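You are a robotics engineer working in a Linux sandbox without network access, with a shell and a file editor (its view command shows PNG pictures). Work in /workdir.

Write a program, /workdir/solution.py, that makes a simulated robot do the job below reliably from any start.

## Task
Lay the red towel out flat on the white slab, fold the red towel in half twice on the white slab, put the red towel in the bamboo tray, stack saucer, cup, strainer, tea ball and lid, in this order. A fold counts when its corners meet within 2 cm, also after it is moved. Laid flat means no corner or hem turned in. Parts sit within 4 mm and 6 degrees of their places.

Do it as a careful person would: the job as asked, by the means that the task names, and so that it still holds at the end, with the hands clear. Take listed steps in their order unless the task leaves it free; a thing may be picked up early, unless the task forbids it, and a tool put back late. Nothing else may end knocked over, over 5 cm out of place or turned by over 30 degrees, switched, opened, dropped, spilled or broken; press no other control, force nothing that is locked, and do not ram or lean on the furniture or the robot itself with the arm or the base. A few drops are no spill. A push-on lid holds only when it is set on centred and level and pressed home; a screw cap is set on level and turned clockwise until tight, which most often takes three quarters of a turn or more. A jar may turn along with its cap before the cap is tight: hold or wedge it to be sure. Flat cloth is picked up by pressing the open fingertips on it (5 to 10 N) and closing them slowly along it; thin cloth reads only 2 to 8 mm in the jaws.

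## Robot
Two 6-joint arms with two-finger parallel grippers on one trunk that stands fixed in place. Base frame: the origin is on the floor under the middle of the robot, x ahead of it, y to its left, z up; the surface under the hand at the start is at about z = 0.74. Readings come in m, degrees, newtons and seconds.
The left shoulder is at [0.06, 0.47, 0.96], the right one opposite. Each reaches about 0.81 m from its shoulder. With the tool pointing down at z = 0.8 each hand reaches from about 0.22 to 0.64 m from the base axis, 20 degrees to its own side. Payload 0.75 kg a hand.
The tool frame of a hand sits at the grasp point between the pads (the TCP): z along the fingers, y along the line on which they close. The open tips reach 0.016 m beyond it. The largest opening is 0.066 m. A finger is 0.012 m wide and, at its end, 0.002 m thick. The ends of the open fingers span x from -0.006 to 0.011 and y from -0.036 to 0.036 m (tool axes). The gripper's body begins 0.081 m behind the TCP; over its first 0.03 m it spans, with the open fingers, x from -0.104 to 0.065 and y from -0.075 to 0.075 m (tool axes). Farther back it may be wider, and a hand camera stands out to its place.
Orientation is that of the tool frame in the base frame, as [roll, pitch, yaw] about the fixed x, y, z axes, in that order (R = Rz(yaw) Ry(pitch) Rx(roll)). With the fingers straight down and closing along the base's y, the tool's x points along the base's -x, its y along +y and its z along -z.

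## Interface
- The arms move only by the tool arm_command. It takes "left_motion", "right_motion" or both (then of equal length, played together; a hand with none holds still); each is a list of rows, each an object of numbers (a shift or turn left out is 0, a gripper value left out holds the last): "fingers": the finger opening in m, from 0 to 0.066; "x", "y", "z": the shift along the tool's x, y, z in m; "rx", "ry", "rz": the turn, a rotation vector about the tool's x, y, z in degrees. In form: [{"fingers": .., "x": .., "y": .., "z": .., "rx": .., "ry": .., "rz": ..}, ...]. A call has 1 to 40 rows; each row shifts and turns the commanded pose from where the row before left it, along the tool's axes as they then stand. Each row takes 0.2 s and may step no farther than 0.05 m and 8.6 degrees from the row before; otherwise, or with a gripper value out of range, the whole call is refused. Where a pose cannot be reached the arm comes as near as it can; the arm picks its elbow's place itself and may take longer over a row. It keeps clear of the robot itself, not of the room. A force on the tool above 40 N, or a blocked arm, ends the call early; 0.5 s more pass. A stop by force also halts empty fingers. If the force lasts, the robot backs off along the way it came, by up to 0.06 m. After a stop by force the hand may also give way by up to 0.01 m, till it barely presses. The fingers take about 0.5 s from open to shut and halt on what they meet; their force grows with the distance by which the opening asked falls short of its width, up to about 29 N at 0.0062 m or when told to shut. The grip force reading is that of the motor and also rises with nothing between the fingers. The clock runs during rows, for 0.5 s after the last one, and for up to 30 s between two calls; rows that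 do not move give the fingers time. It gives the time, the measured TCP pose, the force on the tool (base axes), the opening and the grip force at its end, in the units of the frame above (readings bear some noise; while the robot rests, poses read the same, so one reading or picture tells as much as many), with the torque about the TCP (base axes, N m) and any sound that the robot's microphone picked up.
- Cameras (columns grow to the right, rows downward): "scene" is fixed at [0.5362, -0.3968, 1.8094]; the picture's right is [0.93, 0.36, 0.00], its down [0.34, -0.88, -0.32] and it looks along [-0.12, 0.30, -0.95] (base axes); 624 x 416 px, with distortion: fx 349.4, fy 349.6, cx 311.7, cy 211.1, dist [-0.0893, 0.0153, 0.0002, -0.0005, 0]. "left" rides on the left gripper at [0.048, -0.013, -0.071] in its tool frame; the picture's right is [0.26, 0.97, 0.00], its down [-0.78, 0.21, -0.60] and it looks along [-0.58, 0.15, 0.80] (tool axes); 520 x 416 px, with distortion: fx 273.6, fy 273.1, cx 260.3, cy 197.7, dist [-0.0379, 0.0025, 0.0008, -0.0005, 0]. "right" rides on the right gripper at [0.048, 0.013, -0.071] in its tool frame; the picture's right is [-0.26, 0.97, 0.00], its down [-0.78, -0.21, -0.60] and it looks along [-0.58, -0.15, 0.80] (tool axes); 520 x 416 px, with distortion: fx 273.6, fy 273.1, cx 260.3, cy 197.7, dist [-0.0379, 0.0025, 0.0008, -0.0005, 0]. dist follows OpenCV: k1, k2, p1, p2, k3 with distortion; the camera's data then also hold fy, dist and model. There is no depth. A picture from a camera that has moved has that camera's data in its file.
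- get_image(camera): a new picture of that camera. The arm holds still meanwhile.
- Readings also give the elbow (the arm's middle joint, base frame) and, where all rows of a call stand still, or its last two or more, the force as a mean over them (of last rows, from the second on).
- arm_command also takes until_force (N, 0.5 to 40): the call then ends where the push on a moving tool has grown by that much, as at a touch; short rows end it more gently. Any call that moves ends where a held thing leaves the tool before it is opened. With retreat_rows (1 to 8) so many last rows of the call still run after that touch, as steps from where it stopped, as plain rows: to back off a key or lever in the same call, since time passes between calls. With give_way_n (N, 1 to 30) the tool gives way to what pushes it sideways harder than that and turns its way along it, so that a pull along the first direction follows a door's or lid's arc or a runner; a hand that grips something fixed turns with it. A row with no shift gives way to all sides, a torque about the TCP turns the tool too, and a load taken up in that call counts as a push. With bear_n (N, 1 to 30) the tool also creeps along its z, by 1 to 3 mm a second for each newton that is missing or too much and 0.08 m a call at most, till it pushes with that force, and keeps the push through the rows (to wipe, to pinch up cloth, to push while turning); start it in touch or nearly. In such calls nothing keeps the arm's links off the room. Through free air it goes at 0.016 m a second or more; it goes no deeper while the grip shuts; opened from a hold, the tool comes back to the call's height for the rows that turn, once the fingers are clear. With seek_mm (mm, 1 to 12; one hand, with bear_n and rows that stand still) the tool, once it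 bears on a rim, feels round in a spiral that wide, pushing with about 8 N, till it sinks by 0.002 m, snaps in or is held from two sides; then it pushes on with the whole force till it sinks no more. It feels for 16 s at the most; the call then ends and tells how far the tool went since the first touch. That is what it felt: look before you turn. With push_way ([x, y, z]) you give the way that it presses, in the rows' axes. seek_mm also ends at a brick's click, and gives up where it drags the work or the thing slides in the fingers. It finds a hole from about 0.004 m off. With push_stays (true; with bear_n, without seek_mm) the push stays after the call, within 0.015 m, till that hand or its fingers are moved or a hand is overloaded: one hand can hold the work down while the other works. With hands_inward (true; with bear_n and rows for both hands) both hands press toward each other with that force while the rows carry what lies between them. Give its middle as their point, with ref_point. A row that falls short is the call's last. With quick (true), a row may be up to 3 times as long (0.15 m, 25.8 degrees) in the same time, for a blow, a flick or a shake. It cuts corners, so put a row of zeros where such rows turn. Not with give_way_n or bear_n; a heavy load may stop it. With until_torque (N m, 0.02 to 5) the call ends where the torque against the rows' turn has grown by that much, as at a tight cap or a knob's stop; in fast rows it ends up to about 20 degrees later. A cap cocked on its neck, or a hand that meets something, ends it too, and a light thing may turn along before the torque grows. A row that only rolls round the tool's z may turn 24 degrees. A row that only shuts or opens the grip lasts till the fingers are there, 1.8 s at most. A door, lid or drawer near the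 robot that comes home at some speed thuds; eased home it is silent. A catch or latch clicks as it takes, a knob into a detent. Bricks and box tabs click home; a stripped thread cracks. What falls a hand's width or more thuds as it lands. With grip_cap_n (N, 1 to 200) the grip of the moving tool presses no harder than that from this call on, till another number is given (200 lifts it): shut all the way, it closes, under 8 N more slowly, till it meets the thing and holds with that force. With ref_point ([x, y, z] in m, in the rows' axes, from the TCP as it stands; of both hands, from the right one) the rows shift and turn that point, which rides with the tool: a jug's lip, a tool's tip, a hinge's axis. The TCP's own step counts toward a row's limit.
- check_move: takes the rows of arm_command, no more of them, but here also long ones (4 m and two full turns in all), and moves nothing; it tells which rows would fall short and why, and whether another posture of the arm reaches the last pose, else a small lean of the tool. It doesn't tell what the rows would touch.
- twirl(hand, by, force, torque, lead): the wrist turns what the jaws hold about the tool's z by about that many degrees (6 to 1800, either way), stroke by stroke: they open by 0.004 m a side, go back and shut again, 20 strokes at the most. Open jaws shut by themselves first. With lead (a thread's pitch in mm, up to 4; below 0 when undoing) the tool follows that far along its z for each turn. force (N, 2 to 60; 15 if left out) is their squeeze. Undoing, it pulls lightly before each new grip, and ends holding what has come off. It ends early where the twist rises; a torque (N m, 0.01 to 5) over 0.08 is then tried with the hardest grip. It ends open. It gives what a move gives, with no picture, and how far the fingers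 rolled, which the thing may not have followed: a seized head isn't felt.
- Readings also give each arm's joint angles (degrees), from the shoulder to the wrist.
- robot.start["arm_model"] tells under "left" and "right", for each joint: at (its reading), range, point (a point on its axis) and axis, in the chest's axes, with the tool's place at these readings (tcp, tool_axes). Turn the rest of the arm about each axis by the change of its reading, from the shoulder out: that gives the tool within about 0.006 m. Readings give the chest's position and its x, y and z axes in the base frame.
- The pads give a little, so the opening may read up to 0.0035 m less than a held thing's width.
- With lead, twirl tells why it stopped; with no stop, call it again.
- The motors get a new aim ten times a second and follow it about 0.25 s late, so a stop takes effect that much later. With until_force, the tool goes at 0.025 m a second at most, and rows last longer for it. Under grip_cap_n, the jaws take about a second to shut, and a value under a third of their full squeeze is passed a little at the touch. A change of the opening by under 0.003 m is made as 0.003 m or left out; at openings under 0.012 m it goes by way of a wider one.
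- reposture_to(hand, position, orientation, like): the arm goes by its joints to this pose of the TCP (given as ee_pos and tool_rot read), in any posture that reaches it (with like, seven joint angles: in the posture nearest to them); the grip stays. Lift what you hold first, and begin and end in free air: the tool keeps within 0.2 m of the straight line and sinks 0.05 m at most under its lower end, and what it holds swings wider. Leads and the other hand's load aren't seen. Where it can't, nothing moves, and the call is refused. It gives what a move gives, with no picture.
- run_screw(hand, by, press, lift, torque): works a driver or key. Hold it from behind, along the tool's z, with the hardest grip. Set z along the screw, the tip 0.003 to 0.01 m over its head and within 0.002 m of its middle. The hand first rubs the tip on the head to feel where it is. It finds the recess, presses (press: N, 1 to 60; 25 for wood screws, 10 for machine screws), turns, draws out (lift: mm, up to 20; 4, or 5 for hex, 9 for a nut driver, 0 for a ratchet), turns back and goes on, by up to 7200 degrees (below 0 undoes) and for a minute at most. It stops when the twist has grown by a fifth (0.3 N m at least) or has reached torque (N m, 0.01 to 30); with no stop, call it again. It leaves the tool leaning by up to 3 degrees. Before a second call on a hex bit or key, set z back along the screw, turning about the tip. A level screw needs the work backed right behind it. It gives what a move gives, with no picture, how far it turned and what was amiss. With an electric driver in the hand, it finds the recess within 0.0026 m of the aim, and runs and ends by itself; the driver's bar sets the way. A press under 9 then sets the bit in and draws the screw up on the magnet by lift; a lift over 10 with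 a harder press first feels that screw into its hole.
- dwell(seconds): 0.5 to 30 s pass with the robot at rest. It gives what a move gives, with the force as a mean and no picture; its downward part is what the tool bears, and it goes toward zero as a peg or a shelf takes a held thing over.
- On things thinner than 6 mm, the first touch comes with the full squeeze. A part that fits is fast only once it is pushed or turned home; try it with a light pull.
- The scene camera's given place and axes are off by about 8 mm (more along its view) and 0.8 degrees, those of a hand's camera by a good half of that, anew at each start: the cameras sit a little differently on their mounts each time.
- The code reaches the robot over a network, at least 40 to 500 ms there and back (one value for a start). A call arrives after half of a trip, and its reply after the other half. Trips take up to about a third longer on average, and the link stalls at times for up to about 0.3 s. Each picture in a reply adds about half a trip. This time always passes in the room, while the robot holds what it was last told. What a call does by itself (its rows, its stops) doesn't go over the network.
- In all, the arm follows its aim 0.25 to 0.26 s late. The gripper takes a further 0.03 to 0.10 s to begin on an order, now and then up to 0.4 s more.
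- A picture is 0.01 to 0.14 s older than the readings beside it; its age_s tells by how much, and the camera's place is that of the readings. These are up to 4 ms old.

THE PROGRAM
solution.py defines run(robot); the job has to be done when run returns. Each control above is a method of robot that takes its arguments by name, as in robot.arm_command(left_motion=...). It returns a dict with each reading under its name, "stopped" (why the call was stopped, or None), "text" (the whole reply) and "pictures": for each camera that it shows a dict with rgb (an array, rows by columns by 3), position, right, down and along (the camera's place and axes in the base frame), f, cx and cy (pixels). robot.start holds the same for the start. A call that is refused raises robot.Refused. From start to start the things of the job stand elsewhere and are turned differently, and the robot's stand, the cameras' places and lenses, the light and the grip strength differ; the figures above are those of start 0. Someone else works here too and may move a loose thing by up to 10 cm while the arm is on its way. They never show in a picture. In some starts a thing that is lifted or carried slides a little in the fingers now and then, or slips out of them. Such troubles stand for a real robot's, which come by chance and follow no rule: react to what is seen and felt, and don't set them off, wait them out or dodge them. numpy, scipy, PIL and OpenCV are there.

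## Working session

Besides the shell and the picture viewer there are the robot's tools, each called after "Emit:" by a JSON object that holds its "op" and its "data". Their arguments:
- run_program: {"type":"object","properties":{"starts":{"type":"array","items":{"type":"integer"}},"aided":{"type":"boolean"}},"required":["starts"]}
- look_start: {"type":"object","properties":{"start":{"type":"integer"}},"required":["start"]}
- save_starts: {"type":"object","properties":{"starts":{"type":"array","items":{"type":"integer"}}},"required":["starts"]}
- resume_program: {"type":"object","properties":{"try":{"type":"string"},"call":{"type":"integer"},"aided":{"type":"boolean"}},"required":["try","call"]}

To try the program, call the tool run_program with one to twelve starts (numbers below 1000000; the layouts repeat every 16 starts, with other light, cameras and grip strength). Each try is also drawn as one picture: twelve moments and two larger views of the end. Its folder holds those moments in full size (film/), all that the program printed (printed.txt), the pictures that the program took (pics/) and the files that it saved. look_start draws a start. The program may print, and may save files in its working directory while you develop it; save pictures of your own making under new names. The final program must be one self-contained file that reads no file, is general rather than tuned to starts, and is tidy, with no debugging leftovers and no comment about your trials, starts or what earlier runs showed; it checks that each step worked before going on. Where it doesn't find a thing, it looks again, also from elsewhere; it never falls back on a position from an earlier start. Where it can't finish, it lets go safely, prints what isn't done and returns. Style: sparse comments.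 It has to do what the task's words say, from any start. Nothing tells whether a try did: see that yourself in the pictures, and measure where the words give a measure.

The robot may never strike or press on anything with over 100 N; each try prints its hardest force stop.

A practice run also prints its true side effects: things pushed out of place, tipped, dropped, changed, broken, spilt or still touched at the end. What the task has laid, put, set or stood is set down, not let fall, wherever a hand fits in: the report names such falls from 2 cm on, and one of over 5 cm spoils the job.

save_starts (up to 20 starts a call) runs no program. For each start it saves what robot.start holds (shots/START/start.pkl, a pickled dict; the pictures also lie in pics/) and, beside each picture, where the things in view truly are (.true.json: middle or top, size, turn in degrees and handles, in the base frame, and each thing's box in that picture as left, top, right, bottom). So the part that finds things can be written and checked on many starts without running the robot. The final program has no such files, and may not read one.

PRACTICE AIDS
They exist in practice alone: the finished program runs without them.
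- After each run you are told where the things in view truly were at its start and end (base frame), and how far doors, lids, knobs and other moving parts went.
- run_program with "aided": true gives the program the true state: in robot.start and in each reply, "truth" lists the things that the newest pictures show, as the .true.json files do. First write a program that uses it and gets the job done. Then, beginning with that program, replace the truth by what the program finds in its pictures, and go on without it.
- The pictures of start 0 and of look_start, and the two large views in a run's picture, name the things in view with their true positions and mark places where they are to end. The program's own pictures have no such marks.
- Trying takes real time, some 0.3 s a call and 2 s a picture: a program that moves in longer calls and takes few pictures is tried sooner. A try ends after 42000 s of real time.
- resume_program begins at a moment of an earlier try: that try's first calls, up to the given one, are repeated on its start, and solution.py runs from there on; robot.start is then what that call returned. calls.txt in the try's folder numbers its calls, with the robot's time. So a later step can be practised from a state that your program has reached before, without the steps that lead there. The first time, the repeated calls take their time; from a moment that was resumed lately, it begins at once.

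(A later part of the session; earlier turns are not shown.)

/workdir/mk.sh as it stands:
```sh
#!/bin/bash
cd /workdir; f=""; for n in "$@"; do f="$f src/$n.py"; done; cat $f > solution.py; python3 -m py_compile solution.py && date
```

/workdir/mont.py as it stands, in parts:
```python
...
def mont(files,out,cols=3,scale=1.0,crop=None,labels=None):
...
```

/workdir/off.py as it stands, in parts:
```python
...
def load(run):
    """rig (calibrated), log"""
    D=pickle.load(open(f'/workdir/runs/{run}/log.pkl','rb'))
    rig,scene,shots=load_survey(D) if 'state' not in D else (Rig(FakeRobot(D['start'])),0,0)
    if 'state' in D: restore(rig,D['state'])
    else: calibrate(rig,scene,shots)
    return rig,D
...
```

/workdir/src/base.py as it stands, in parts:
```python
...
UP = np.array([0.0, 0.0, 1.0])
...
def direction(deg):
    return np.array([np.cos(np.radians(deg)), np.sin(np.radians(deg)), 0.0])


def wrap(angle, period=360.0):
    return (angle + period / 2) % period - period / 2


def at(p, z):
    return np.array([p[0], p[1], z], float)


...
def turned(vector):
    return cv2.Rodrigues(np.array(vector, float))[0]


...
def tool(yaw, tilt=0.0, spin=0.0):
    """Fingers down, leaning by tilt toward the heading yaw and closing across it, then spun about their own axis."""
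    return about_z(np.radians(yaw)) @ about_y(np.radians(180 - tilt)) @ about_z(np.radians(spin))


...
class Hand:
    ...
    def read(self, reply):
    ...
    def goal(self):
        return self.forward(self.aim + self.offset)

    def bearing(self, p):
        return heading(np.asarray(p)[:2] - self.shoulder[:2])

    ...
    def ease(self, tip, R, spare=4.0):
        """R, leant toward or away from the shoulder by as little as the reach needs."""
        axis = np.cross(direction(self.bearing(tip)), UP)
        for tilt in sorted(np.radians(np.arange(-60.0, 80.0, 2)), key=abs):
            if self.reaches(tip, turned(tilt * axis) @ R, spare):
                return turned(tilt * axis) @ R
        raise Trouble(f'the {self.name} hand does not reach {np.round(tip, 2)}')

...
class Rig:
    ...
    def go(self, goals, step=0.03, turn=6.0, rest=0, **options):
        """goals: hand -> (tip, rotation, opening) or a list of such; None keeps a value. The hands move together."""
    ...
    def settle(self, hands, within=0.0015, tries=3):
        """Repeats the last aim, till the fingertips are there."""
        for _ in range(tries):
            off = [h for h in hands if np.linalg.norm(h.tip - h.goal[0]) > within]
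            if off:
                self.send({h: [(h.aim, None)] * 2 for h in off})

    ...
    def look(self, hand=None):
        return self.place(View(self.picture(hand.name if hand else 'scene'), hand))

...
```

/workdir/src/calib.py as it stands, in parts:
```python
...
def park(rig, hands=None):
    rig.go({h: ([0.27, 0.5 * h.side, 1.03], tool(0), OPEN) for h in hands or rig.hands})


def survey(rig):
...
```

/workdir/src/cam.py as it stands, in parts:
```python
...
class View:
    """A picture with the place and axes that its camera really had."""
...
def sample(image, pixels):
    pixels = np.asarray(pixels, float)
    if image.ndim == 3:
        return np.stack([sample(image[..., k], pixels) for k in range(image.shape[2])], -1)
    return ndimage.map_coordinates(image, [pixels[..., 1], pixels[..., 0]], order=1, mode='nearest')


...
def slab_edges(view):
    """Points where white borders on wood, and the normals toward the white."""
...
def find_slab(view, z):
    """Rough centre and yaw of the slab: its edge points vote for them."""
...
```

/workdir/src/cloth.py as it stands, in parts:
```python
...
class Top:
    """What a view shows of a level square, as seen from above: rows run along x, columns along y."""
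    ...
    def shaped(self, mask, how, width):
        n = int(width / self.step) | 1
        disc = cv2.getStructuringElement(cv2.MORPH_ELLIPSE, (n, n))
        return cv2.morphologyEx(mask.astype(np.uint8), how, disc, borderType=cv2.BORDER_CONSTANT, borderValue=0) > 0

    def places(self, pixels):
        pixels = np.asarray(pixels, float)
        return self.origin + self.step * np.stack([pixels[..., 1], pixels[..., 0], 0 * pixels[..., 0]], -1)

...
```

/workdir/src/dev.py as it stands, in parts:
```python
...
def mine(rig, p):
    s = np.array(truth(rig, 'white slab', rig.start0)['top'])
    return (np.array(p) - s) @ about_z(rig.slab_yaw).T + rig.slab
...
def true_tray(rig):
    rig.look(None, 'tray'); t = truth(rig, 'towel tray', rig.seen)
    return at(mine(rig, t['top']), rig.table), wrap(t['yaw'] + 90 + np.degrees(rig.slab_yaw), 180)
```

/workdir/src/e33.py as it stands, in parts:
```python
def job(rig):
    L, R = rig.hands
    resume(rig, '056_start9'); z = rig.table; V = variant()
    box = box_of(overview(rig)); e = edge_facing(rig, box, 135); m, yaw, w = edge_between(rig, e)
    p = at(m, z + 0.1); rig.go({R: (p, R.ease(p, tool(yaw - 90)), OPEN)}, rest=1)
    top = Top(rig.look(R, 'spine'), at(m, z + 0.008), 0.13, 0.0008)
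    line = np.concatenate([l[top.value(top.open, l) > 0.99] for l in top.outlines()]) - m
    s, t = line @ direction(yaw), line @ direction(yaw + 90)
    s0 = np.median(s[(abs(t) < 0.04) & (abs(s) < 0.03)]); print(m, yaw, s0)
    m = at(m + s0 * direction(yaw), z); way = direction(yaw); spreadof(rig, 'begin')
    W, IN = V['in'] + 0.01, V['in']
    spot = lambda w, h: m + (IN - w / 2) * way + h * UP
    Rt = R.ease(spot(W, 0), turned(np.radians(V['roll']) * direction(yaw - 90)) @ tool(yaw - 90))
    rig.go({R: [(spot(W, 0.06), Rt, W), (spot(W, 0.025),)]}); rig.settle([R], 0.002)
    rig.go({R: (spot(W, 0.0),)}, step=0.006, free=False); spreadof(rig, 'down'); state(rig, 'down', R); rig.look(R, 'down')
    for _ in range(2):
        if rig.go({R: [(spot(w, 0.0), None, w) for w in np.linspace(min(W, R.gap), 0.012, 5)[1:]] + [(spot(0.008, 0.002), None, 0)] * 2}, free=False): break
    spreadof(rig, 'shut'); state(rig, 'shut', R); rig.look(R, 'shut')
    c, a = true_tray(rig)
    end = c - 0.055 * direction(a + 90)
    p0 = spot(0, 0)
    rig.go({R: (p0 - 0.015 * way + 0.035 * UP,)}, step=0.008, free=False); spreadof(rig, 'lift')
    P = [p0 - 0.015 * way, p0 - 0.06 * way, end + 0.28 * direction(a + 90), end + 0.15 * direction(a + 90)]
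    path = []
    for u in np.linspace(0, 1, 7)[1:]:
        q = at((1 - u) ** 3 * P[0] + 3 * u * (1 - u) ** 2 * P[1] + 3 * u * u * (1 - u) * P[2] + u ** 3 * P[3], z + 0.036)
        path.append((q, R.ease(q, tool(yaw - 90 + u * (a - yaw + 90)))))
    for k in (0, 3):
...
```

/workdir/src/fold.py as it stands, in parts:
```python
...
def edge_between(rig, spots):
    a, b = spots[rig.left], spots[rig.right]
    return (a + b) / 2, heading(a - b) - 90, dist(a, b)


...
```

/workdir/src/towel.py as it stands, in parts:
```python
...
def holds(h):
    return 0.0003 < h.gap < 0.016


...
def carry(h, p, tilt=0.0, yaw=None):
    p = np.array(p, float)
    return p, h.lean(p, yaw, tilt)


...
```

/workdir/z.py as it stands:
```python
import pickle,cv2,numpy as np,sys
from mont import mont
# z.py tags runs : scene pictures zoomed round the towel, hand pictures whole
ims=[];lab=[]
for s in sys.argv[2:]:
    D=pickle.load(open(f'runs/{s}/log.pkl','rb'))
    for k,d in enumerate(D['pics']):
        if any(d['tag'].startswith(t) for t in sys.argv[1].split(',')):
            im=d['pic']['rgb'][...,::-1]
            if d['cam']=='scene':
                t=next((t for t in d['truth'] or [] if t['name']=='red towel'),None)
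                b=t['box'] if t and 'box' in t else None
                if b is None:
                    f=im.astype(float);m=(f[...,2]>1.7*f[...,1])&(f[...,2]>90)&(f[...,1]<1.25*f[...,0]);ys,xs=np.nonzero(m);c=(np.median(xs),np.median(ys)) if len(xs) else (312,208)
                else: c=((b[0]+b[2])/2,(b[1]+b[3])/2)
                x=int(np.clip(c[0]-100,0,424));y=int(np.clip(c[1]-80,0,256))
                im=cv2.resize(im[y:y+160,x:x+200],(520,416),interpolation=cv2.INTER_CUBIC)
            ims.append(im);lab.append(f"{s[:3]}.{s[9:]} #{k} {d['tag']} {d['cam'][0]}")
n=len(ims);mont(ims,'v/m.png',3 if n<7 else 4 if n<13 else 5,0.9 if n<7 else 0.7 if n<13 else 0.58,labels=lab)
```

Emit:
{"op": "resume_program", "data": {"try": "056_start9", "call": 257, "aided": true}}

```text
start 9: the program ran to its end; ended at 395 s after 17 calls; force stops 0; side effects: towel tray was pushed out of place; picture: runs/060_start9/film.png
truly, at the start (base frame, m): red towel middle [0.563, 0.052, 0.76], its own corners [[0.603, 0.163, 0.741], [0.512, 0.047, 0.741], [0.54, -0.07, 0.741], [0.663, 0.089, 0.741]], 22% lying open; white slab top [0.448, -0.02, 0.74], turned -90.0 degrees; towel tray top [0.435, -0.298, 0.746], turned -84.0 degrees; green saucer middle [0.303, 0.278, 0.757], turned -137.0 degrees; green tea cup middle [0.668, 0.216, 0.773], turned -141.0 degrees; tea strainer middle [0.464, 0.261, 0.771], turned 169.0 degrees; pressed tea ball middle [0.53, 0.27, 0.762], turned -87.0 degrees; green cup lid middle [0.551, 0.357, 0.766], turned -88.0 degrees; bamboo tray middle [0.435, -0.298, 0.751], turned -84.0 degrees
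truly, at the end (base frame, m): red towel middle [0.53, -0.043, 0.749], its own corners [[0.423, -0.068, 0.748], [0.44, -0.066, 0.746], [0.433, -0.08, 0.741], [0.421, -0.068, 0.741]], 26% lying open; white slab top [0.448, -0.02, 0.74], turned -90.0 degrees; towel tray top [0.423, -0.451, 0.746], turned -90.0 degrees; green saucer middle [0.303, 0.278, 0.757], turned -137.0 degrees; green tea cup middle [0.668, 0.216, 0.773], turned -141.0 degrees; tea strainer middle [0.464, 0.261, 0.771], turned 169.0 degrees; pressed tea ball middle [0.53, 0.27, 0.762], turned -87.0 degrees; green cup lid middle [0.551, 0.357, 0.766], turned -88.0 degrees; tea board middle [0.415, 0.309, 0.747], turned -86.0 degrees; bamboo tray middle [0.423, -0.451, 0.751], turned -90.0 degrees
VARIANT {'in':0.028,'roll':0}
[ 0.5858 -0.0808  0.7402] -219.44005131322606 0.0009462535229821444
  begin spread 20 [[-7, 2, 7], [11, 5, 6], [4, -9, 1], [-9, 2, 1]] at [ 0.429 -0.066] 0.26 0.78
  down spread 20 [[-6, 2, 8], [11, 5, 6], [3, -9, 1], [-9, 2, 1]] at [ 0.429 -0.066] 0.26 0.78
down     t=391 r [ 0.5797 -0.0715  0.7477] gap 0.0380 F [-8.8 -5.9  2.7] | 
  shut spread 20 [[-7, 3, 8], [11, 5, 6], [4, -9, 1], [-9, 2, 1]] at [ 0.43  -0.067] 0.26 0.78
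shut     t=393 r [ 0.5691 -0.0674  0.7447] gap 0.0000 F [11.9  8.5 -0.3] | 
  lift spread 19 [[-6, 2, 8], [11, 5, 6], [4, -9, 1], [-8, 2, 1]] at [ 0.43  -0.067] 0.26 0.78
TROUBLE the right hand does not reach [ 0.51 -0.17  0.78]
```

```bash
cd /workdir && python3 z.py spine,down,shut,lift,drag,lay,hover,end 060_start9
```

```text
(no output)
```

View /workdir/v/m.png

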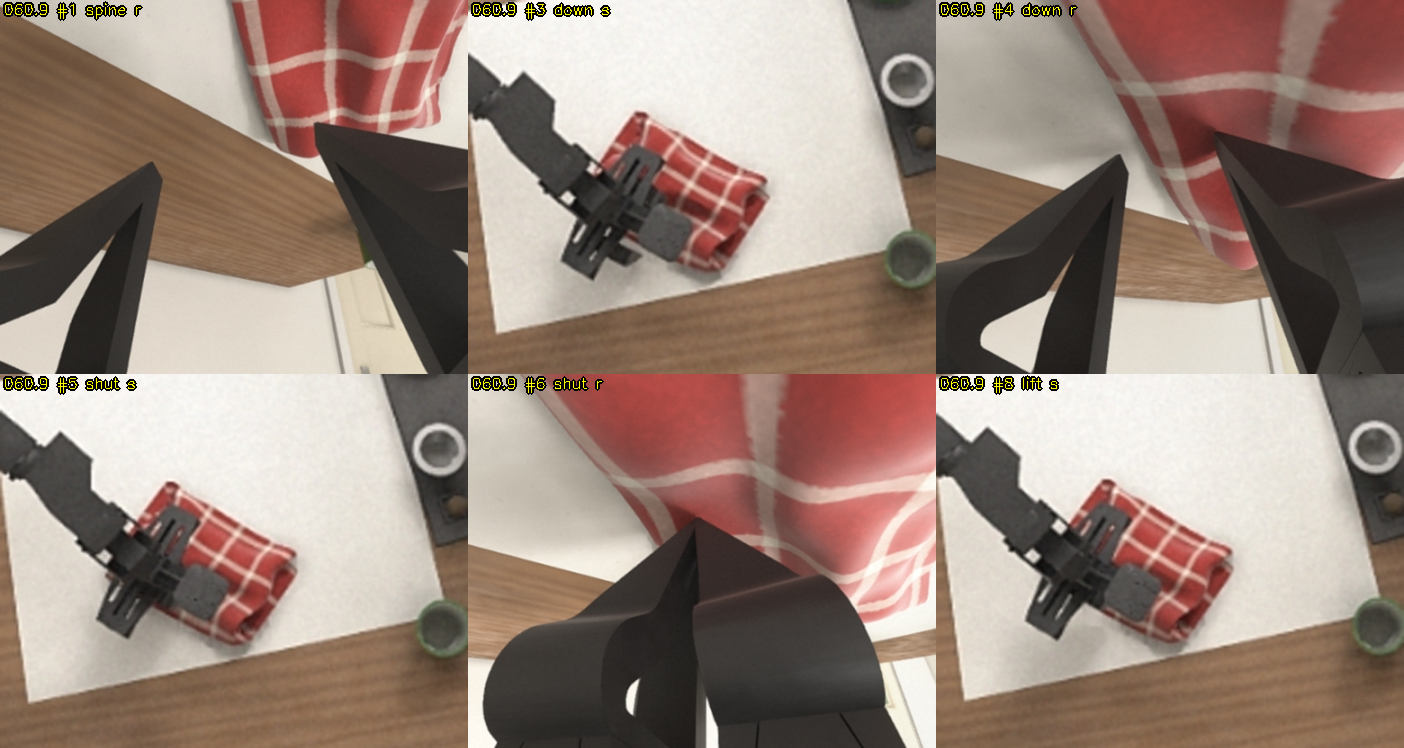

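```bash
cd /workdir && python3 - <<'E'
s=open('src/e33.py').read()
s=s.replace("m, yaw, w = edge_between(rig, e)\n","m, yaw, w = edge_between(rig, e); yaw %= 360\n")
s=s.replace("""    Rt = R.ease(spot(W, 0), turned(np.radians(V['roll']) * direction(yaw - 90)) @ tool(yaw - 90))
    rig.go({R: [(spot(W, 0.06), Rt, W), (spot(W, 0.025),)]})""","""    R0 = R.ease(spot(W, 0), tool(yaw - 90), 6)
    rolled = lambda w: turned(min(V['d'] / w, 0.35) * direction(yaw - 90)) @ R0
    rig.go({R: [(spot(W, 0.06), rolled(W), W), (spot(W, 0.025),)]})""")
s=s.replace("(spot(w, 0.0), None, w) for w in np.linspace(min(W, R.gap), 0.012, 5)[1:]]","(spot(w, 0.0), rolled(w), w) for w in np.linspace(min(W, R.gap), 0.014, 7)[1:]]")
s=s.replace("    c, a = true_tray(rig)\n","    if not holds(R): return\n    c, a = true_tray(rig)\n")
open('src/e33.py','w').write(s)
E
echo "{'in':0.042,'d':0.007}" > variant.txt
./mk.sh base cam calib cloth dev towel tray fold e33
```

```text
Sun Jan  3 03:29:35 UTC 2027
```

Emit:
{"op": "resume_program", "data": {"try": "056_start9", "call": 257, "aided": true}}

```text
start 9: the program ran to its end; ended at 415 s after 34 calls; force stops 0; side effects: towel tray was pushed out of place; picture: runs/061_start9/film.png
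truly, at the start (base frame, m): red towel middle [0.563, 0.052, 0.76], its own corners [[0.603, 0.163, 0.741], [0.512, 0.047, 0.741], [0.54, -0.07, 0.741], [0.663, 0.089, 0.741]], 22% lying open; white slab top [0.448, -0.02, 0.74], turned -90.0 degrees; towel tray top [0.435, -0.298, 0.746], turned -84.0 degrees; green saucer middle [0.303, 0.278, 0.757], turned -137.0 degrees; green tea cup middle [0.668, 0.216, 0.773], turned -141.0 degrees; tea strainer middle [0.464, 0.261, 0.771], turned 169.0 degrees; pressed tea ball middle [0.53, 0.27, 0.762], turned -87.0 degrees; green cup lid middle [0.551, 0.357, 0.766], turned -88.0 degrees; bamboo tray middle [0.435, -0.298, 0.751], turned -84.0 degrees
truly, at the end (base frame, m): red towel middle [0.411, -0.449, 0.752], its own corners [[0.307, -0.386, 0.752], [0.32, -0.394, 0.753], [0.31, -0.413, 0.747], [0.31, -0.41, 0.748]], 26% lying open; white slab top [0.448, -0.02, 0.74], turned -90.0 degrees; towel tray top [0.423, -0.451, 0.746], turned -90.0 degrees; green saucer middle [0.303, 0.278, 0.757], turned -137.0 degrees; green tea cup middle [0.668, 0.216, 0.773], turned -141.0 degrees; tea strainer middle [0.464, 0.261, 0.771], turned 169.0 degrees; pressed tea ball middle [0.53, 0.27, 0.762], turned -87.0 degrees; green cup lid middle [0.551, 0.357, 0.766], turned -88.0 degrees; bamboo tray middle [0.423, -0.451, 0.751], turned -90.0 degrees; tea board middle [0.415, 0.309, 0.747], turned -86.0 degrees
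VARIANT {'in':0.042,'d':0.007}
[ 0.5858 -0.0808  0.7402] 140.55994868677394 0.000971634889144332
  begin spread 20 [[-7, 2, 7], [11, 5, 6], [4, -9, 1], [-9, 2, 1]] at [ 0.429 -0.066] 0.26 0.78
  down spread 20 [[-6, 2, 8], [11, 5, 6], [3, -9, 1], [-9, 2, 1]] at [ 0.429 -0.066] 0.26 0.78
down     t=391 r [ 0.5741 -0.0684  0.7458] gap 0.0519 F [-6.1 -3.9  2.8] | 
  shut spread 20 [[-7, 2, 8], [11, 5, 6], [4, -10, 1], [-9, 2, 1]] at [ 0.423 -0.061] 0.24 0.778
shut     t=393 r [ 0.5609 -0.0554  0.7516] gap 0.0042 F [14.7  7.1  0.3] | 
  lift spread 19 [[-7, 3, 8], [11, 6, 6], [4, -9, 1], [-7, 1, 1]] at [ 0.429 -0.068] 0.23 0.79
  drag spread 25 [[-4, 12, 5], [10, 1, 5], [0, -13, 1], [-5, -1, 1]] at [ 0.388 -0.109] 0.22 0.8
  drag spread 23 [[-1, 12, 5], [10, 0, 6], [-3, -11, 1], [-5, -2, 1]] at [ 0.32  -0.267] 0.22 0.803
  lay spread 23 [[-2, 13, 3], [9, 4, 9], [-4, -10, 8], [-4, -8, 8]] at [ 0.325 -0.32 ] 0.23 0.803
  lay spread 26 [[-5, 15, 15], [7, 5, 17], [-2, -11, 7], [-1, -8, 8]] at [ 0.314 -0.375] 0.24 0.795
  lay spread 27 [[-5, 15, 11], [8, 7, 13], [-2, -12, 7], [-1, -9, 8]] at [ 0.316 -0.399] 0.25 0.786
  lay spread 27 [[-5, 15, 11], [8, 7, 13], [-2, -12, 7], [-2, -9, 8]] at [ 0.315 -0.399] 0.25 0.783
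  end spread 27 [[-5, 15, 12], [8, 7, 13], [-2, -12, 7], [-2, -9, 8]] at [ 0.315 -0.398] 0.26 0.779
```

```bash
cd /workdir && python3 z.py down,shut,lift,drag,lay,hover,end 061_start9
```

```text
(no output)
```

View /workdir/v/m.png

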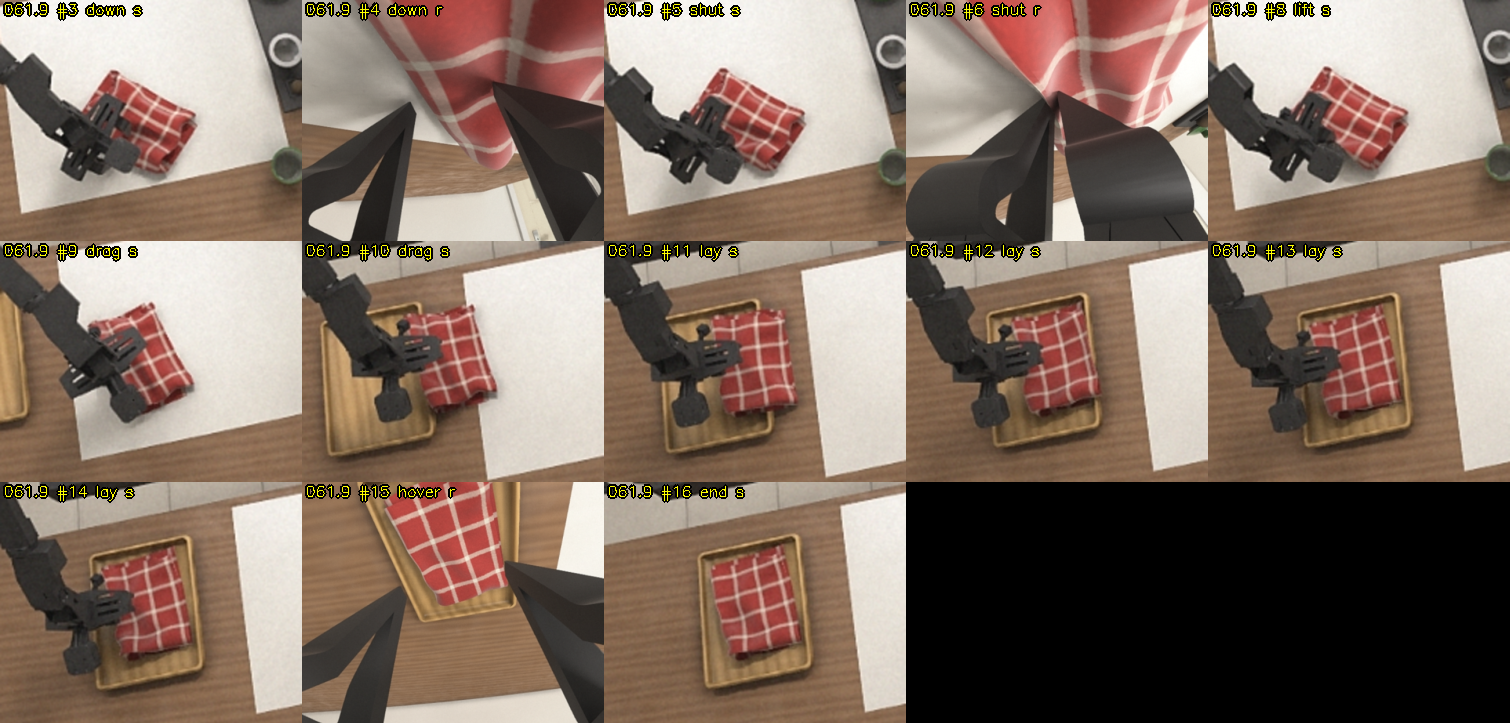

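```bash
cd /workdir
cat mont.py; ls shots/0 shots/0/pics; python3 - <<'E'
import pickle,cv2,numpy as np
from mont import mont
ims=[pickle.load(open(f'shots/{k}/start.pkl','rb'))['pictures']['scene']['rgb'][...,::-1] for k in (1,2,4,5,7,8,10,12,14)]
mont(ims,'v/m.png',3,0.9,labels=[str(k) for k in (1,2,4,5,7,8,10,12,14)])
E
python3 -c "
import json,glob
d=json.load(open(glob.glob('/workdir/shots/7/pics/*scene*.true.json')[0]))
for t in (d if isinstance(d,list) else d['things']): print(t)"
```

```text
import sys,cv2,numpy as np,os
def mont(files,out,cols=3,scale=1.0,crop=None,labels=None):
    ims=[]
    for i,f in enumerate(files):
        im=cv2.imread(f) if isinstance(f,str) else f.copy()
        if crop: im=im[crop[1]:crop[3],crop[0]:crop[2]]
        if scale!=1: im=cv2.resize(im,None,fx=scale,fy=scale,interpolation=cv2.INTER_CUBIC if scale>1 else cv2.INTER_AREA)
        im=np.ascontiguousarray(im)
        t=labels[i] if labels else (os.path.basename(f)[:-4] if isinstance(f,str) else str(i))
        cv2.putText(im,t,(3,14),0,0.5,(0,0,0),3);cv2.putText(im,t,(3,14),0,0.5,(0,255,255),1)
        ims.append(im)
    H=max(i.shape[0] for i in ims);W=max(i.shape[1] for i in ims)
    cols=min(cols,len(ims))
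    rows=(len(ims)+cols-1)//cols
    M=np.zeros((rows*H,cols*W,3),np.uint8)
    for k,im in enumerate(ims):
        r,c=divmod(k,cols);M[r*H:r*H+im.shape[0],c*W:c*W+im.shape[1]]=im
    cv2.imwrite(out,M)
if __name__=='__main__':
    import argparse
    a=argparse.ArgumentParser();a.add_argument('files',nargs='+');a.add_argument('-o',default='v/m.png');a.add_argument('-c',type=int,default=3);a.add_argument('-s',type=float,default=1);a.add_argument('--crop',type=int,nargs=4)
    a=a.parse_args();mont(a.files,a.o,a.c,a.s,a.crop)
shots/0:
pics
start.pkl

shots/0/pics:
000_left.json
000_left.png
000_left.true.json
000_right.json
000_right.png
000_right.true.json
000_scene.json
000_scene.png
000_scene.true.json
{'name': 'red towel', 'centre': [0.567, 0.102, 0.761], 'corners': [[0.483, 0.074, 0.772], [0.54, -0.017, 0.743], [0.683, 0.115, 0.741], [0.609, 0.216, 0.742]], 'top_z': 0.82, 'own_corners': [[0.609, 0.216, 0.742], [0.519, 0.11, 0.741], [0.555, -0.01, 0.741], [0.668, 0.121, 0.741]], 'lies_open': 0.25, 'box': [289, 255, 376, 337]}
{'name': 'white slab', 'top': [0.448, 0.03, 0.74], 'size': [0.5, 0.4], 'yaw': -90.0}
{'name': 'towel tray', 'top': [0.386, -0.348, 0.746], 'size': [0.186, 0.246], 'yaw': -88.0}
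{'name': 'green saucer', 'centre': [0.681, 0.282, 0.747], 'size': [0.102, 0.102, 0.014], 'yaw': -93.0, 'tilt': 0, 'foot_top_z': [0.74, 0.754], 'box': [372, 330, 413, 373]}
{'name': 'green tea cup', 'centre': [0.311, 0.442, 0.783], 'size': [0.062, 0.062, 0.066], 'yaw': 166.0, 'tilt': 0, 'foot_top_z': [0.75, 0.816], 'box': [463, 208, 492, 235]}
{'name': 'tea strainer', 'centre': [0.433, 0.316, 0.771], 'size': [0.063, 0.063, 0.043], 'yaw': 85.0, 'tilt': 0, 'foot_top_z': [0.75, 0.793], 'box': [412, 243, 436, 267]}
{'name': 'pressed tea ball', 'centre': [0.51, 0.318, 0.762], 'size': [0.026, 0.026, 0.026], 'yaw': -92.0, 'tilt': 13, 'foot_top_z': [0.745, 0.779], 'box': [413, 282, 423, 292]}
{'name': 'green cup lid', 'centre': [0.565, 0.407, 0.762], 'size': [0.064, 0.064, 0.033], 'yaw': -7.0, 'tilt': 18, 'foot_top_z': [0.736, 0.789], 'box': [435, 302, 461, 328]}
{'name': 'tea board', 'centre': [0.399, 0.367, 0.747], 'size': [0.17, 0.3, 0.015], 'yaw': -91.0, 'tilt': 0, 'foot_top_z': [0.74, 0.755], 'box': [400, 195, 477, 315]}
{'name': 'bamboo tray', 'centre': [0.386, -0.348, 0.751], 'size': [0.2, 0.26, 0.022], 'yaw': -88.0, 'tilt': 0, 'foot_top_z': [0.74, 0.762], 'box': [141, 145, 234, 242]}
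```

View /workdir/v/m.png

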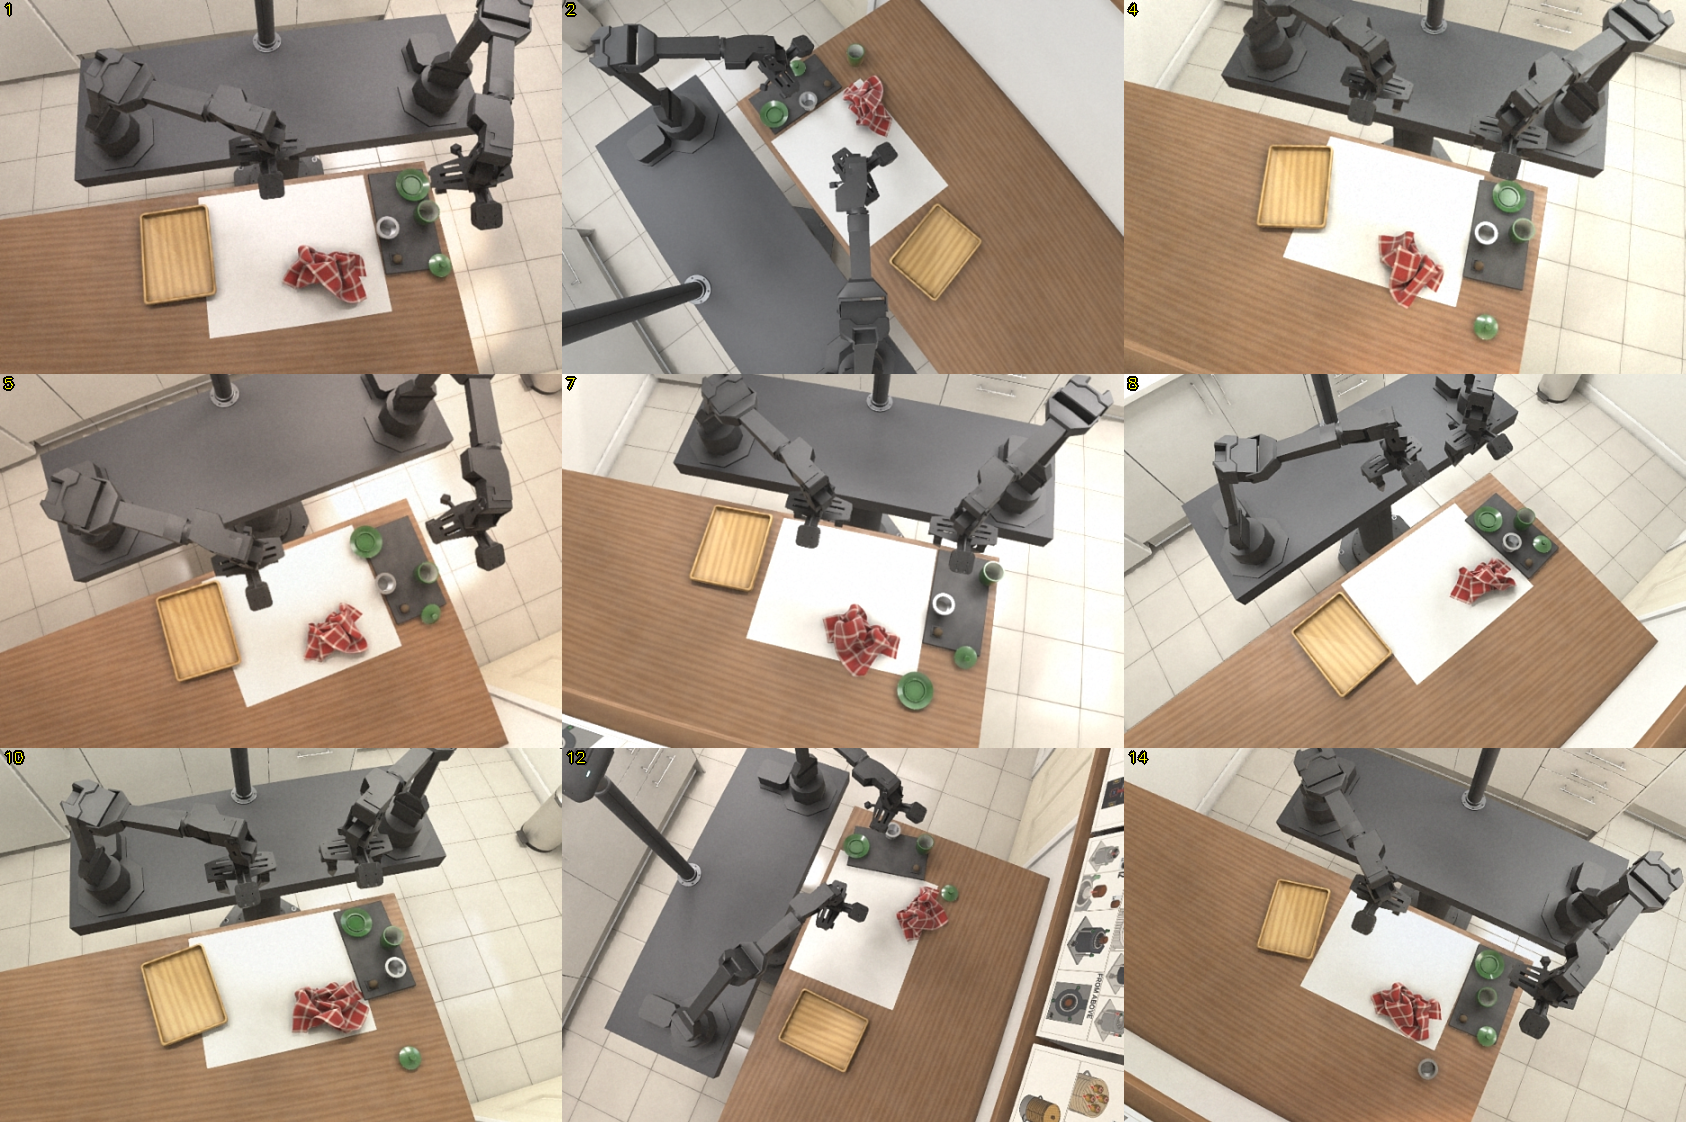

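```bash
cd /workdir && cat > src/tray.py <<'E'


# ---------------------------------------------------------------- the tray and the board

TRAY, BOARD = (0.26, 0.2), (0.3, 0.17)
WALL, RIM, FLOOR = 0.007, 0.022, 0.006


def find_box(top, mask, size):
    """Centre and heading of the rectangle of this size that mask fills best, and how well (1 at most)."""
    n = len(mask)
    inner = tuple(int(round(s / top.step)) | 1 for s in size[::-1])
    outer = tuple(s + 2 * int(0.012 / top.step) for s in inner)
    best = (-1.0, None, 0.0)
    for steps in (np.arange(-88.0, 90, 4), np.arange(-3, 3.1, 0.5)):
        for yaw in best[2] + steps:
            M = cv2.getRotationMatrix2D((n / 2, n / 2), -yaw, 1)
            level = cv2.warpAffine(mask.astype(np.float32), M, (n, n))
            a, b = (cv2.boxFilter(level, -1, k, normalize=False, borderType=cv2.BORDER_CONSTANT) for k in (inner, outer))
            score = a / np.prod(inner) - 0.5 * (b - a) / (np.prod(outer) - np.prod(inner))
            if score.max() > best[0]:
                spot = np.argwhere(score > score.max() - 0.005).mean(0)
                best = (score.max(), top.places(cv2.invertAffineTransform(M) @ [spot[1], spot[0], 1]), yaw)
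    return best[1], wrap(best[2], 180), best[0]


def tray_in(view, around, table):
    top = Top(view, at(around, table + 0.018), 0.45, 0.003)
    r, g, b = np.moveaxis(cv2.GaussianBlur(top.rgb, (0, 0), 1) + 1e-3, -1, 0)
    bamboo = top.seen & (g > 0.7 * r) & (g < 0.9 * r) & (b < 0.76 * g) & (g - b > 0.85 * (r - g)) & (r > 0.3)
    centre, yaw, fit = find_box(top, ndimage.binary_fill_holes(top.shaped(bamboo | top.cloth, cv2.MORPH_CLOSE, 0.012)) & (ndimage.distance_transform_edt(~bamboo) * top.step < 0.09), TRAY)
    top.dbg = bamboo; tray_in.top = top
    return (at(centre, table), yaw) if fit > 0.65 else None, fit


def board_in(view, around, table):
    top = Top(view, at(around, table + 0.012), 0.3, 0.003)
    smooth = cv2.GaussianBlur(top.rgb, (0, 0), 1)
    dark = top.seen & (smooth.max(2) < 0.55) & (np.ptp(smooth, axis=2) < 0.2 * smooth.max(2))
    centre, yaw, fit = find_box(top, dark, BOARD)
    top.dbg = dark; board_in.top = top
    return (at(centre, table), yaw) if fit > 0.35 else None, fit


def slide_tray(rig, now, goal):
    """Takes the tray by the middle of its right rim; now and goal are (centre, heading of the long side)."""
    h = rig.right
    (p, R), (p2, R2) = [(at(c - (TRAY[1] - WALL) / 2 * direction(yaw + 90), rig.table + 0.011), tool(yaw)) for c, yaw in (now, goal)]
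    rig.go({h: [(p + 0.1 * UP, R, 0.03), (p + 0.03 * UP,)]})
    rig.settle([h], 0.002)
    rig.go({h: [(p,), (None, None, 0), (None,), (None,)]}, step=0.012)
    held = 0.003 < h.gap < 0.012
    if held:
        rig.go({h: (p2 + 0.002 * UP, R2)}, step=0.02, turn=4)
    rig.go({h: [(None, None, 0.03), (None,), (h.goal[0] + 0.1 * UP,)]})
    return held
E
cat > t1.py <<'E'
import pickle,json,time
exec(''.join(open(f'src/{n}.py').read() for n in 'base cam calib cloth towel tray'.split()))
from mont import mont
ims=[]
for k in range(16):
    S=pickle.load(open(f'shots/{k}/start.pkl','rb')); T={t['name']:t for t in (lambda d:d if isinstance(d,list) else d['things'])(json.load(open(f'shots/{k}/pics/000_scene.true.json')))}
    v=View(S['pictures']['scene']); p,n=slab_edges(v); v.white=np.median(sample(v.rgb.astype(np.float32),p+5*n),0); v.clear=np.ones(v.rgb.shape[:2],np.uint8)
    c,y=find_slab(v,0.74); d=np.array(T['white slab']['top'][:2])-c
    t0=time.time(); a,f=tray_in(v,[0.45,-0.3],0.74); b,f2=board_in(v,[0.45,0.35],0.74)
    t=T['bamboo tray']; u=T.get('tea board')
    print(k,'slab',T['white slab']['top'][:2],'tray',t['centre'][:2],t['yaw']+90,a and ((a[0][:2]+d-t['centre'][:2])*1000).round(),a and a[1],round(f,2),'| board',u and (u['centre'][:2],u['yaw']+90),b and u and ((b[0][:2]+d-u['centre'][:2])*1000).round(),b and b[1],round(f2,2),round(time.time()-t0,2))
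    for top in (tray_in.top,board_in.top):
        im=np.clip(top.rgb*200,0,255).astype(np.uint8)[...,::-1].copy(); im[top.dbg]=im[top.dbg]//2+np.array([120,0,0],np.uint8); ims.append(cv2.resize(im,(200,200)))
mont(ims,'v/m.png',8)
E
python3 t1.py
```

```text
Traceback (most recent call last):
  File "/workdir/t1.py", line 10, in <module>
    t=T['bamboo tray']; u=T.get('tea board')
      ~^^^^^^^^^^^^^^^
KeyError: 'bamboo tray'
```

View /workdir/v/m.png

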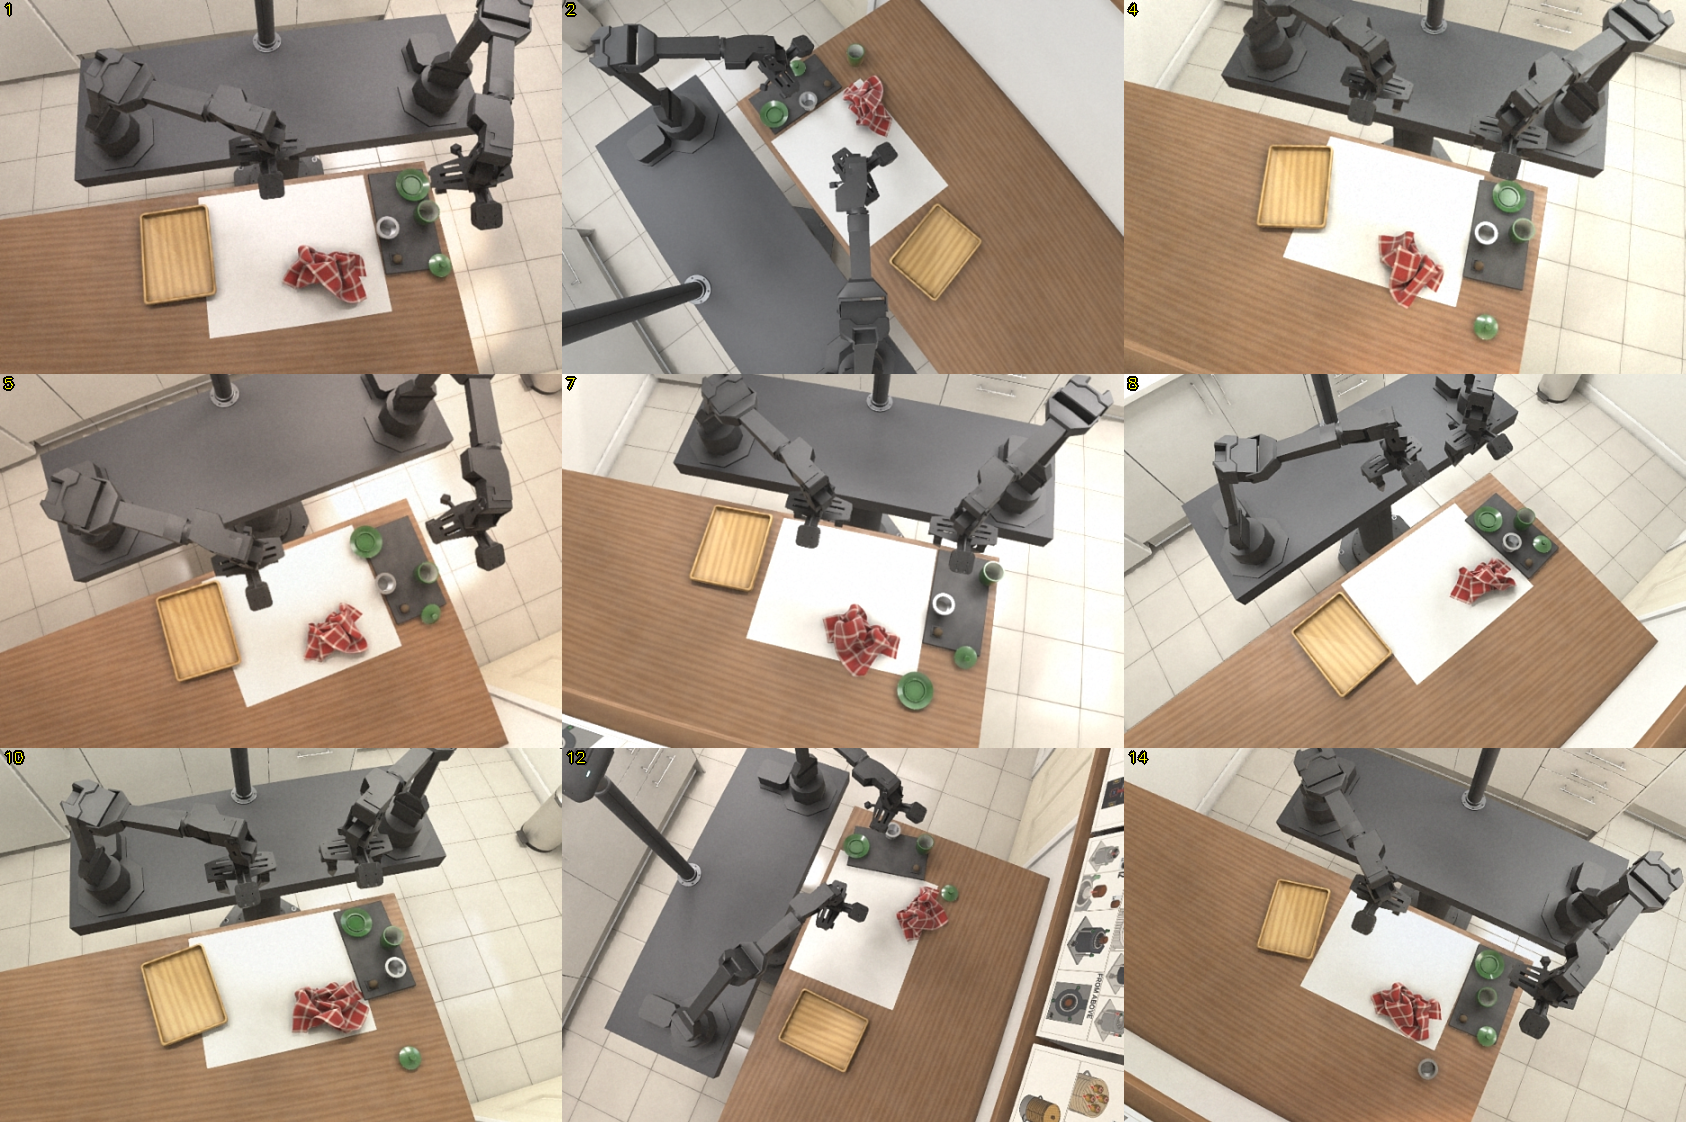

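```bash
cd /workdir && sed -i "s/t=T\['bamboo tray'\]; /t=dict(T['towel tray']); t['centre']=t['top']; /" t1.py && python3 t1.py && echo ok
```

```text
0 slab [0.448, -0.02] tray [0.464, -0.36] -14.0 [  6. -10.] -13.0 0.94 | board ([0.423, 0.325], 0.0) [ 0. -3.] 0.0 0.7 0.1
1 slab [0.448, -0.02] tray [0.408, -0.339] 1.0 [ 6. -7.] 0.0 0.95 | board ([0.402, 0.323], -2.0) [ -6. -10.] 0.0 0.69 0.09
2 slab [0.448, 0.03] tray [0.466, -0.365] 12.0 [ 6. -2.] 9.0 0.82 | board ([0.423, 0.375], 0.0) [ -7. 129.] -86.5 0.64 0.09
3 slab [0.448, -0.02] tray [0.44, -0.411] -5.0 [ 3. -3.] -7.0 0.81 | board ([0.476, 0.307], 3.0) [ 2. -5.] 3.0 0.68 0.09
4 slab [0.448, 0.03] tray [0.437, -0.258] 14.0 [ 1. -3.] 14.0 0.94 | board ([0.412, 0.358], 2.0) [ 8. -0.] 2.5 0.7 0.09
5 slab [0.498, -0.02] tray [0.433, -0.326] -4.0 [2. 3.] -4.5 0.96 | board ([0.484, 0.323], 0.0) [-4.  0.] 1.5 0.76 0.09
6 slab [0.498, -0.02] tray [0.459, -0.415] 8.0 [8. 2.] 7.5 0.96 | board ([0.453, 0.322], 0.0) [  5. -10.] -1.5 0.69 0.09
7 slab [0.448, 0.03] tray [0.386, -0.348] 2.0 [-4. 12.] 0.0 0.94 | board ([0.399, 0.367], -1.0) [ 7. -4.] -2.0 0.78 0.09
8 slab [0.498, -0.07] tray [0.457, -0.425] 4.0 [ 2. -2.] 3.0 0.94 | board ([0.515, 0.255], 4.0) [ 4. -1.] 4.0 0.61 0.09
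9 slab [0.448, -0.02] tray [0.435, -0.298] 6.0 [12.  0.] 8.0 0.95 | board None None 5.0 0.71 0.1
10 slab [0.448, -0.02] tray [0.421, -0.305] 9.0 [-5.  0.] 8.0 0.94 | board ([0.405, 0.295], 3.0) [ 4. -0.] 2.0 0.7 0.09
11 slab [0.498, 0.03] tray [0.462, -0.335] -30.0 [ 4. -2.] -30.0 0.95 | board ([0.474, 0.365], -3.0) [ 4. -1.] -2.5 0.72 0.09
12 slab [0.448, 0.08] tray [0.447, -0.323] -4.0 [1. 3.] -5.0 0.95 | board ([0.427, 0.386], 10.0) [3. 1.] 10.0 0.75 0.09
13 slab [0.498, 0.03] tray [0.5, -0.37] 17.0 [16.  5.] 18.0 0.8 | board None None 1.5 0.8 0.09
14 slab [0.448, -0.02] tray [0.449, -0.399] 13.0 [-5.  6.] 11.5 0.9 | board ([0.401, 0.316], 2.0) [ 5. -7.] 0.0 0.67 0.1
15 slab [0.498, 0.03] tray [0.483, -0.364] -16.0 [2. 6.] -16.5 0.9 | board ([0.478, 0.37], -2.0) [3. 3.] -3.5 0.72 0.09
ok
```

View /workdir/v/m.png

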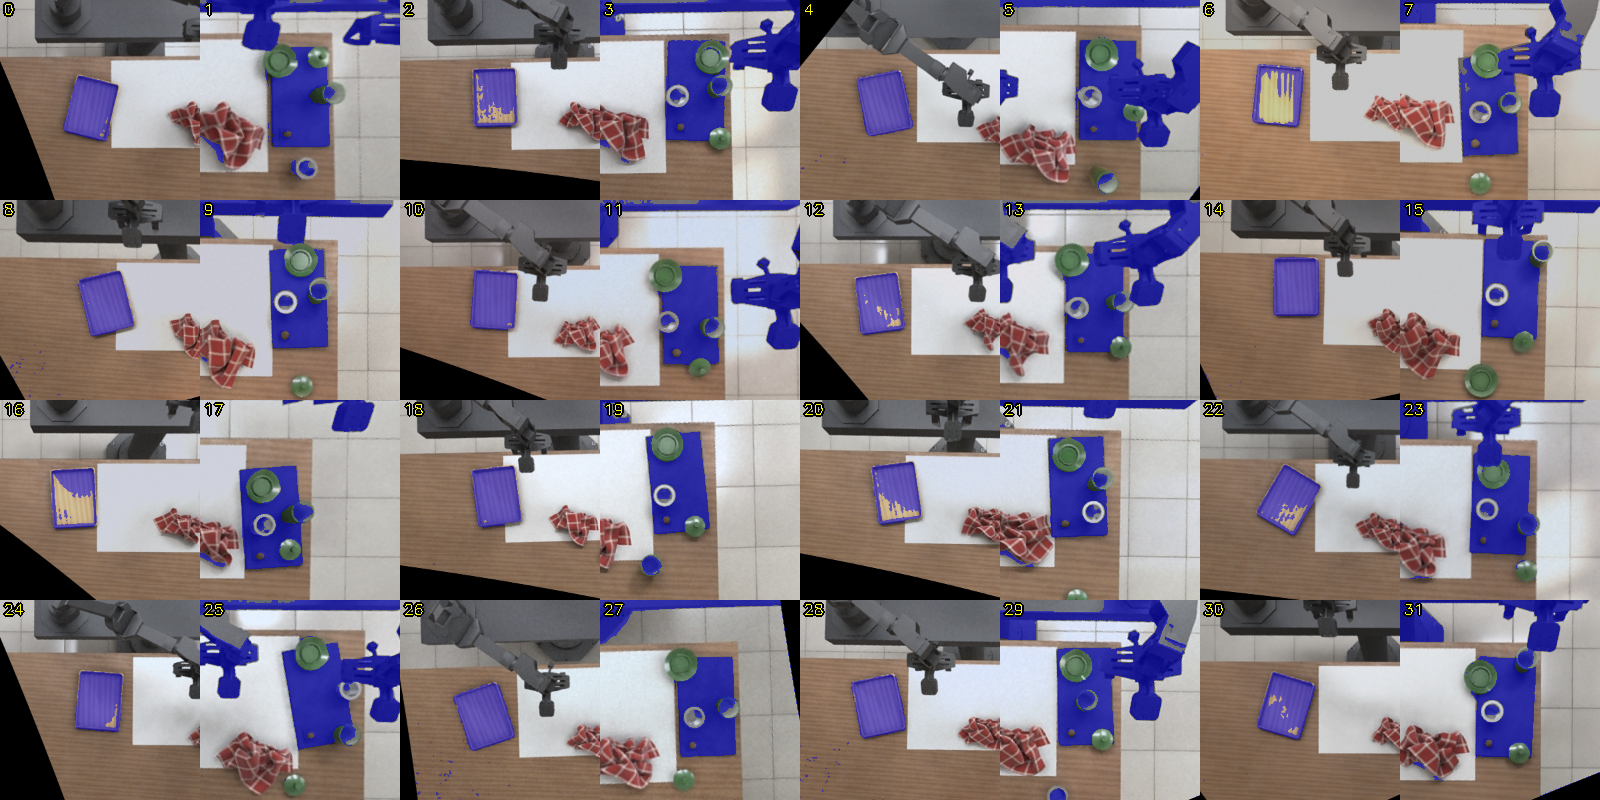

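```bash
cd /workdir && cat > src/e34.py <<'E'

def job(rig):
    L, R = rig.hands
    survey(rig); park(rig); rig.look(None, 'parked'); z = rig.table
    T = {t['name']: t for t in rig.seen['truth']}
    for k, (p, yaw, tilt) in enumerate([((0.25, 0.33, 1.04), 0, 0), ((0.42, 0.33, 1.04), 0, 0), ((0.42, 0.46, 1.04), -70, 0)]):
        rig.go({L: (p, tool(yaw, tilt))}, rest=1); rig.look(L, 'over%d' % k)
        T.update({t['name']: t for t in rig.seen['truth']})
    for name in ('green saucer', 'green tea cup', 'tea strainer', 'pressed tea ball', 'green cup lid'):
        t = T[name]; c = mine(rig, t['centre']); top = t['foot_top_z'][1]
        p = at(c, max(top + (0.13 if 'saucer' in name else 0.07), 0.85))
        rig.go({L: [carry(L, at(L.tip, 0.9)), carry(L, at(p, 0.9)), carry(L, p)]}, rest=1); rig.look(L, name)
        p = at(c - 0.06 * direction(L.bearing(c)), 0.86)
        if p[0] > 0.27: rig.go({L: carry(L, p, 25)}, rest=1); rig.look(L, name + ' side')
E
./mk.sh base cam calib cloth dev towel tray fold e34
```

```text
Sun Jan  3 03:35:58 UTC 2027
```

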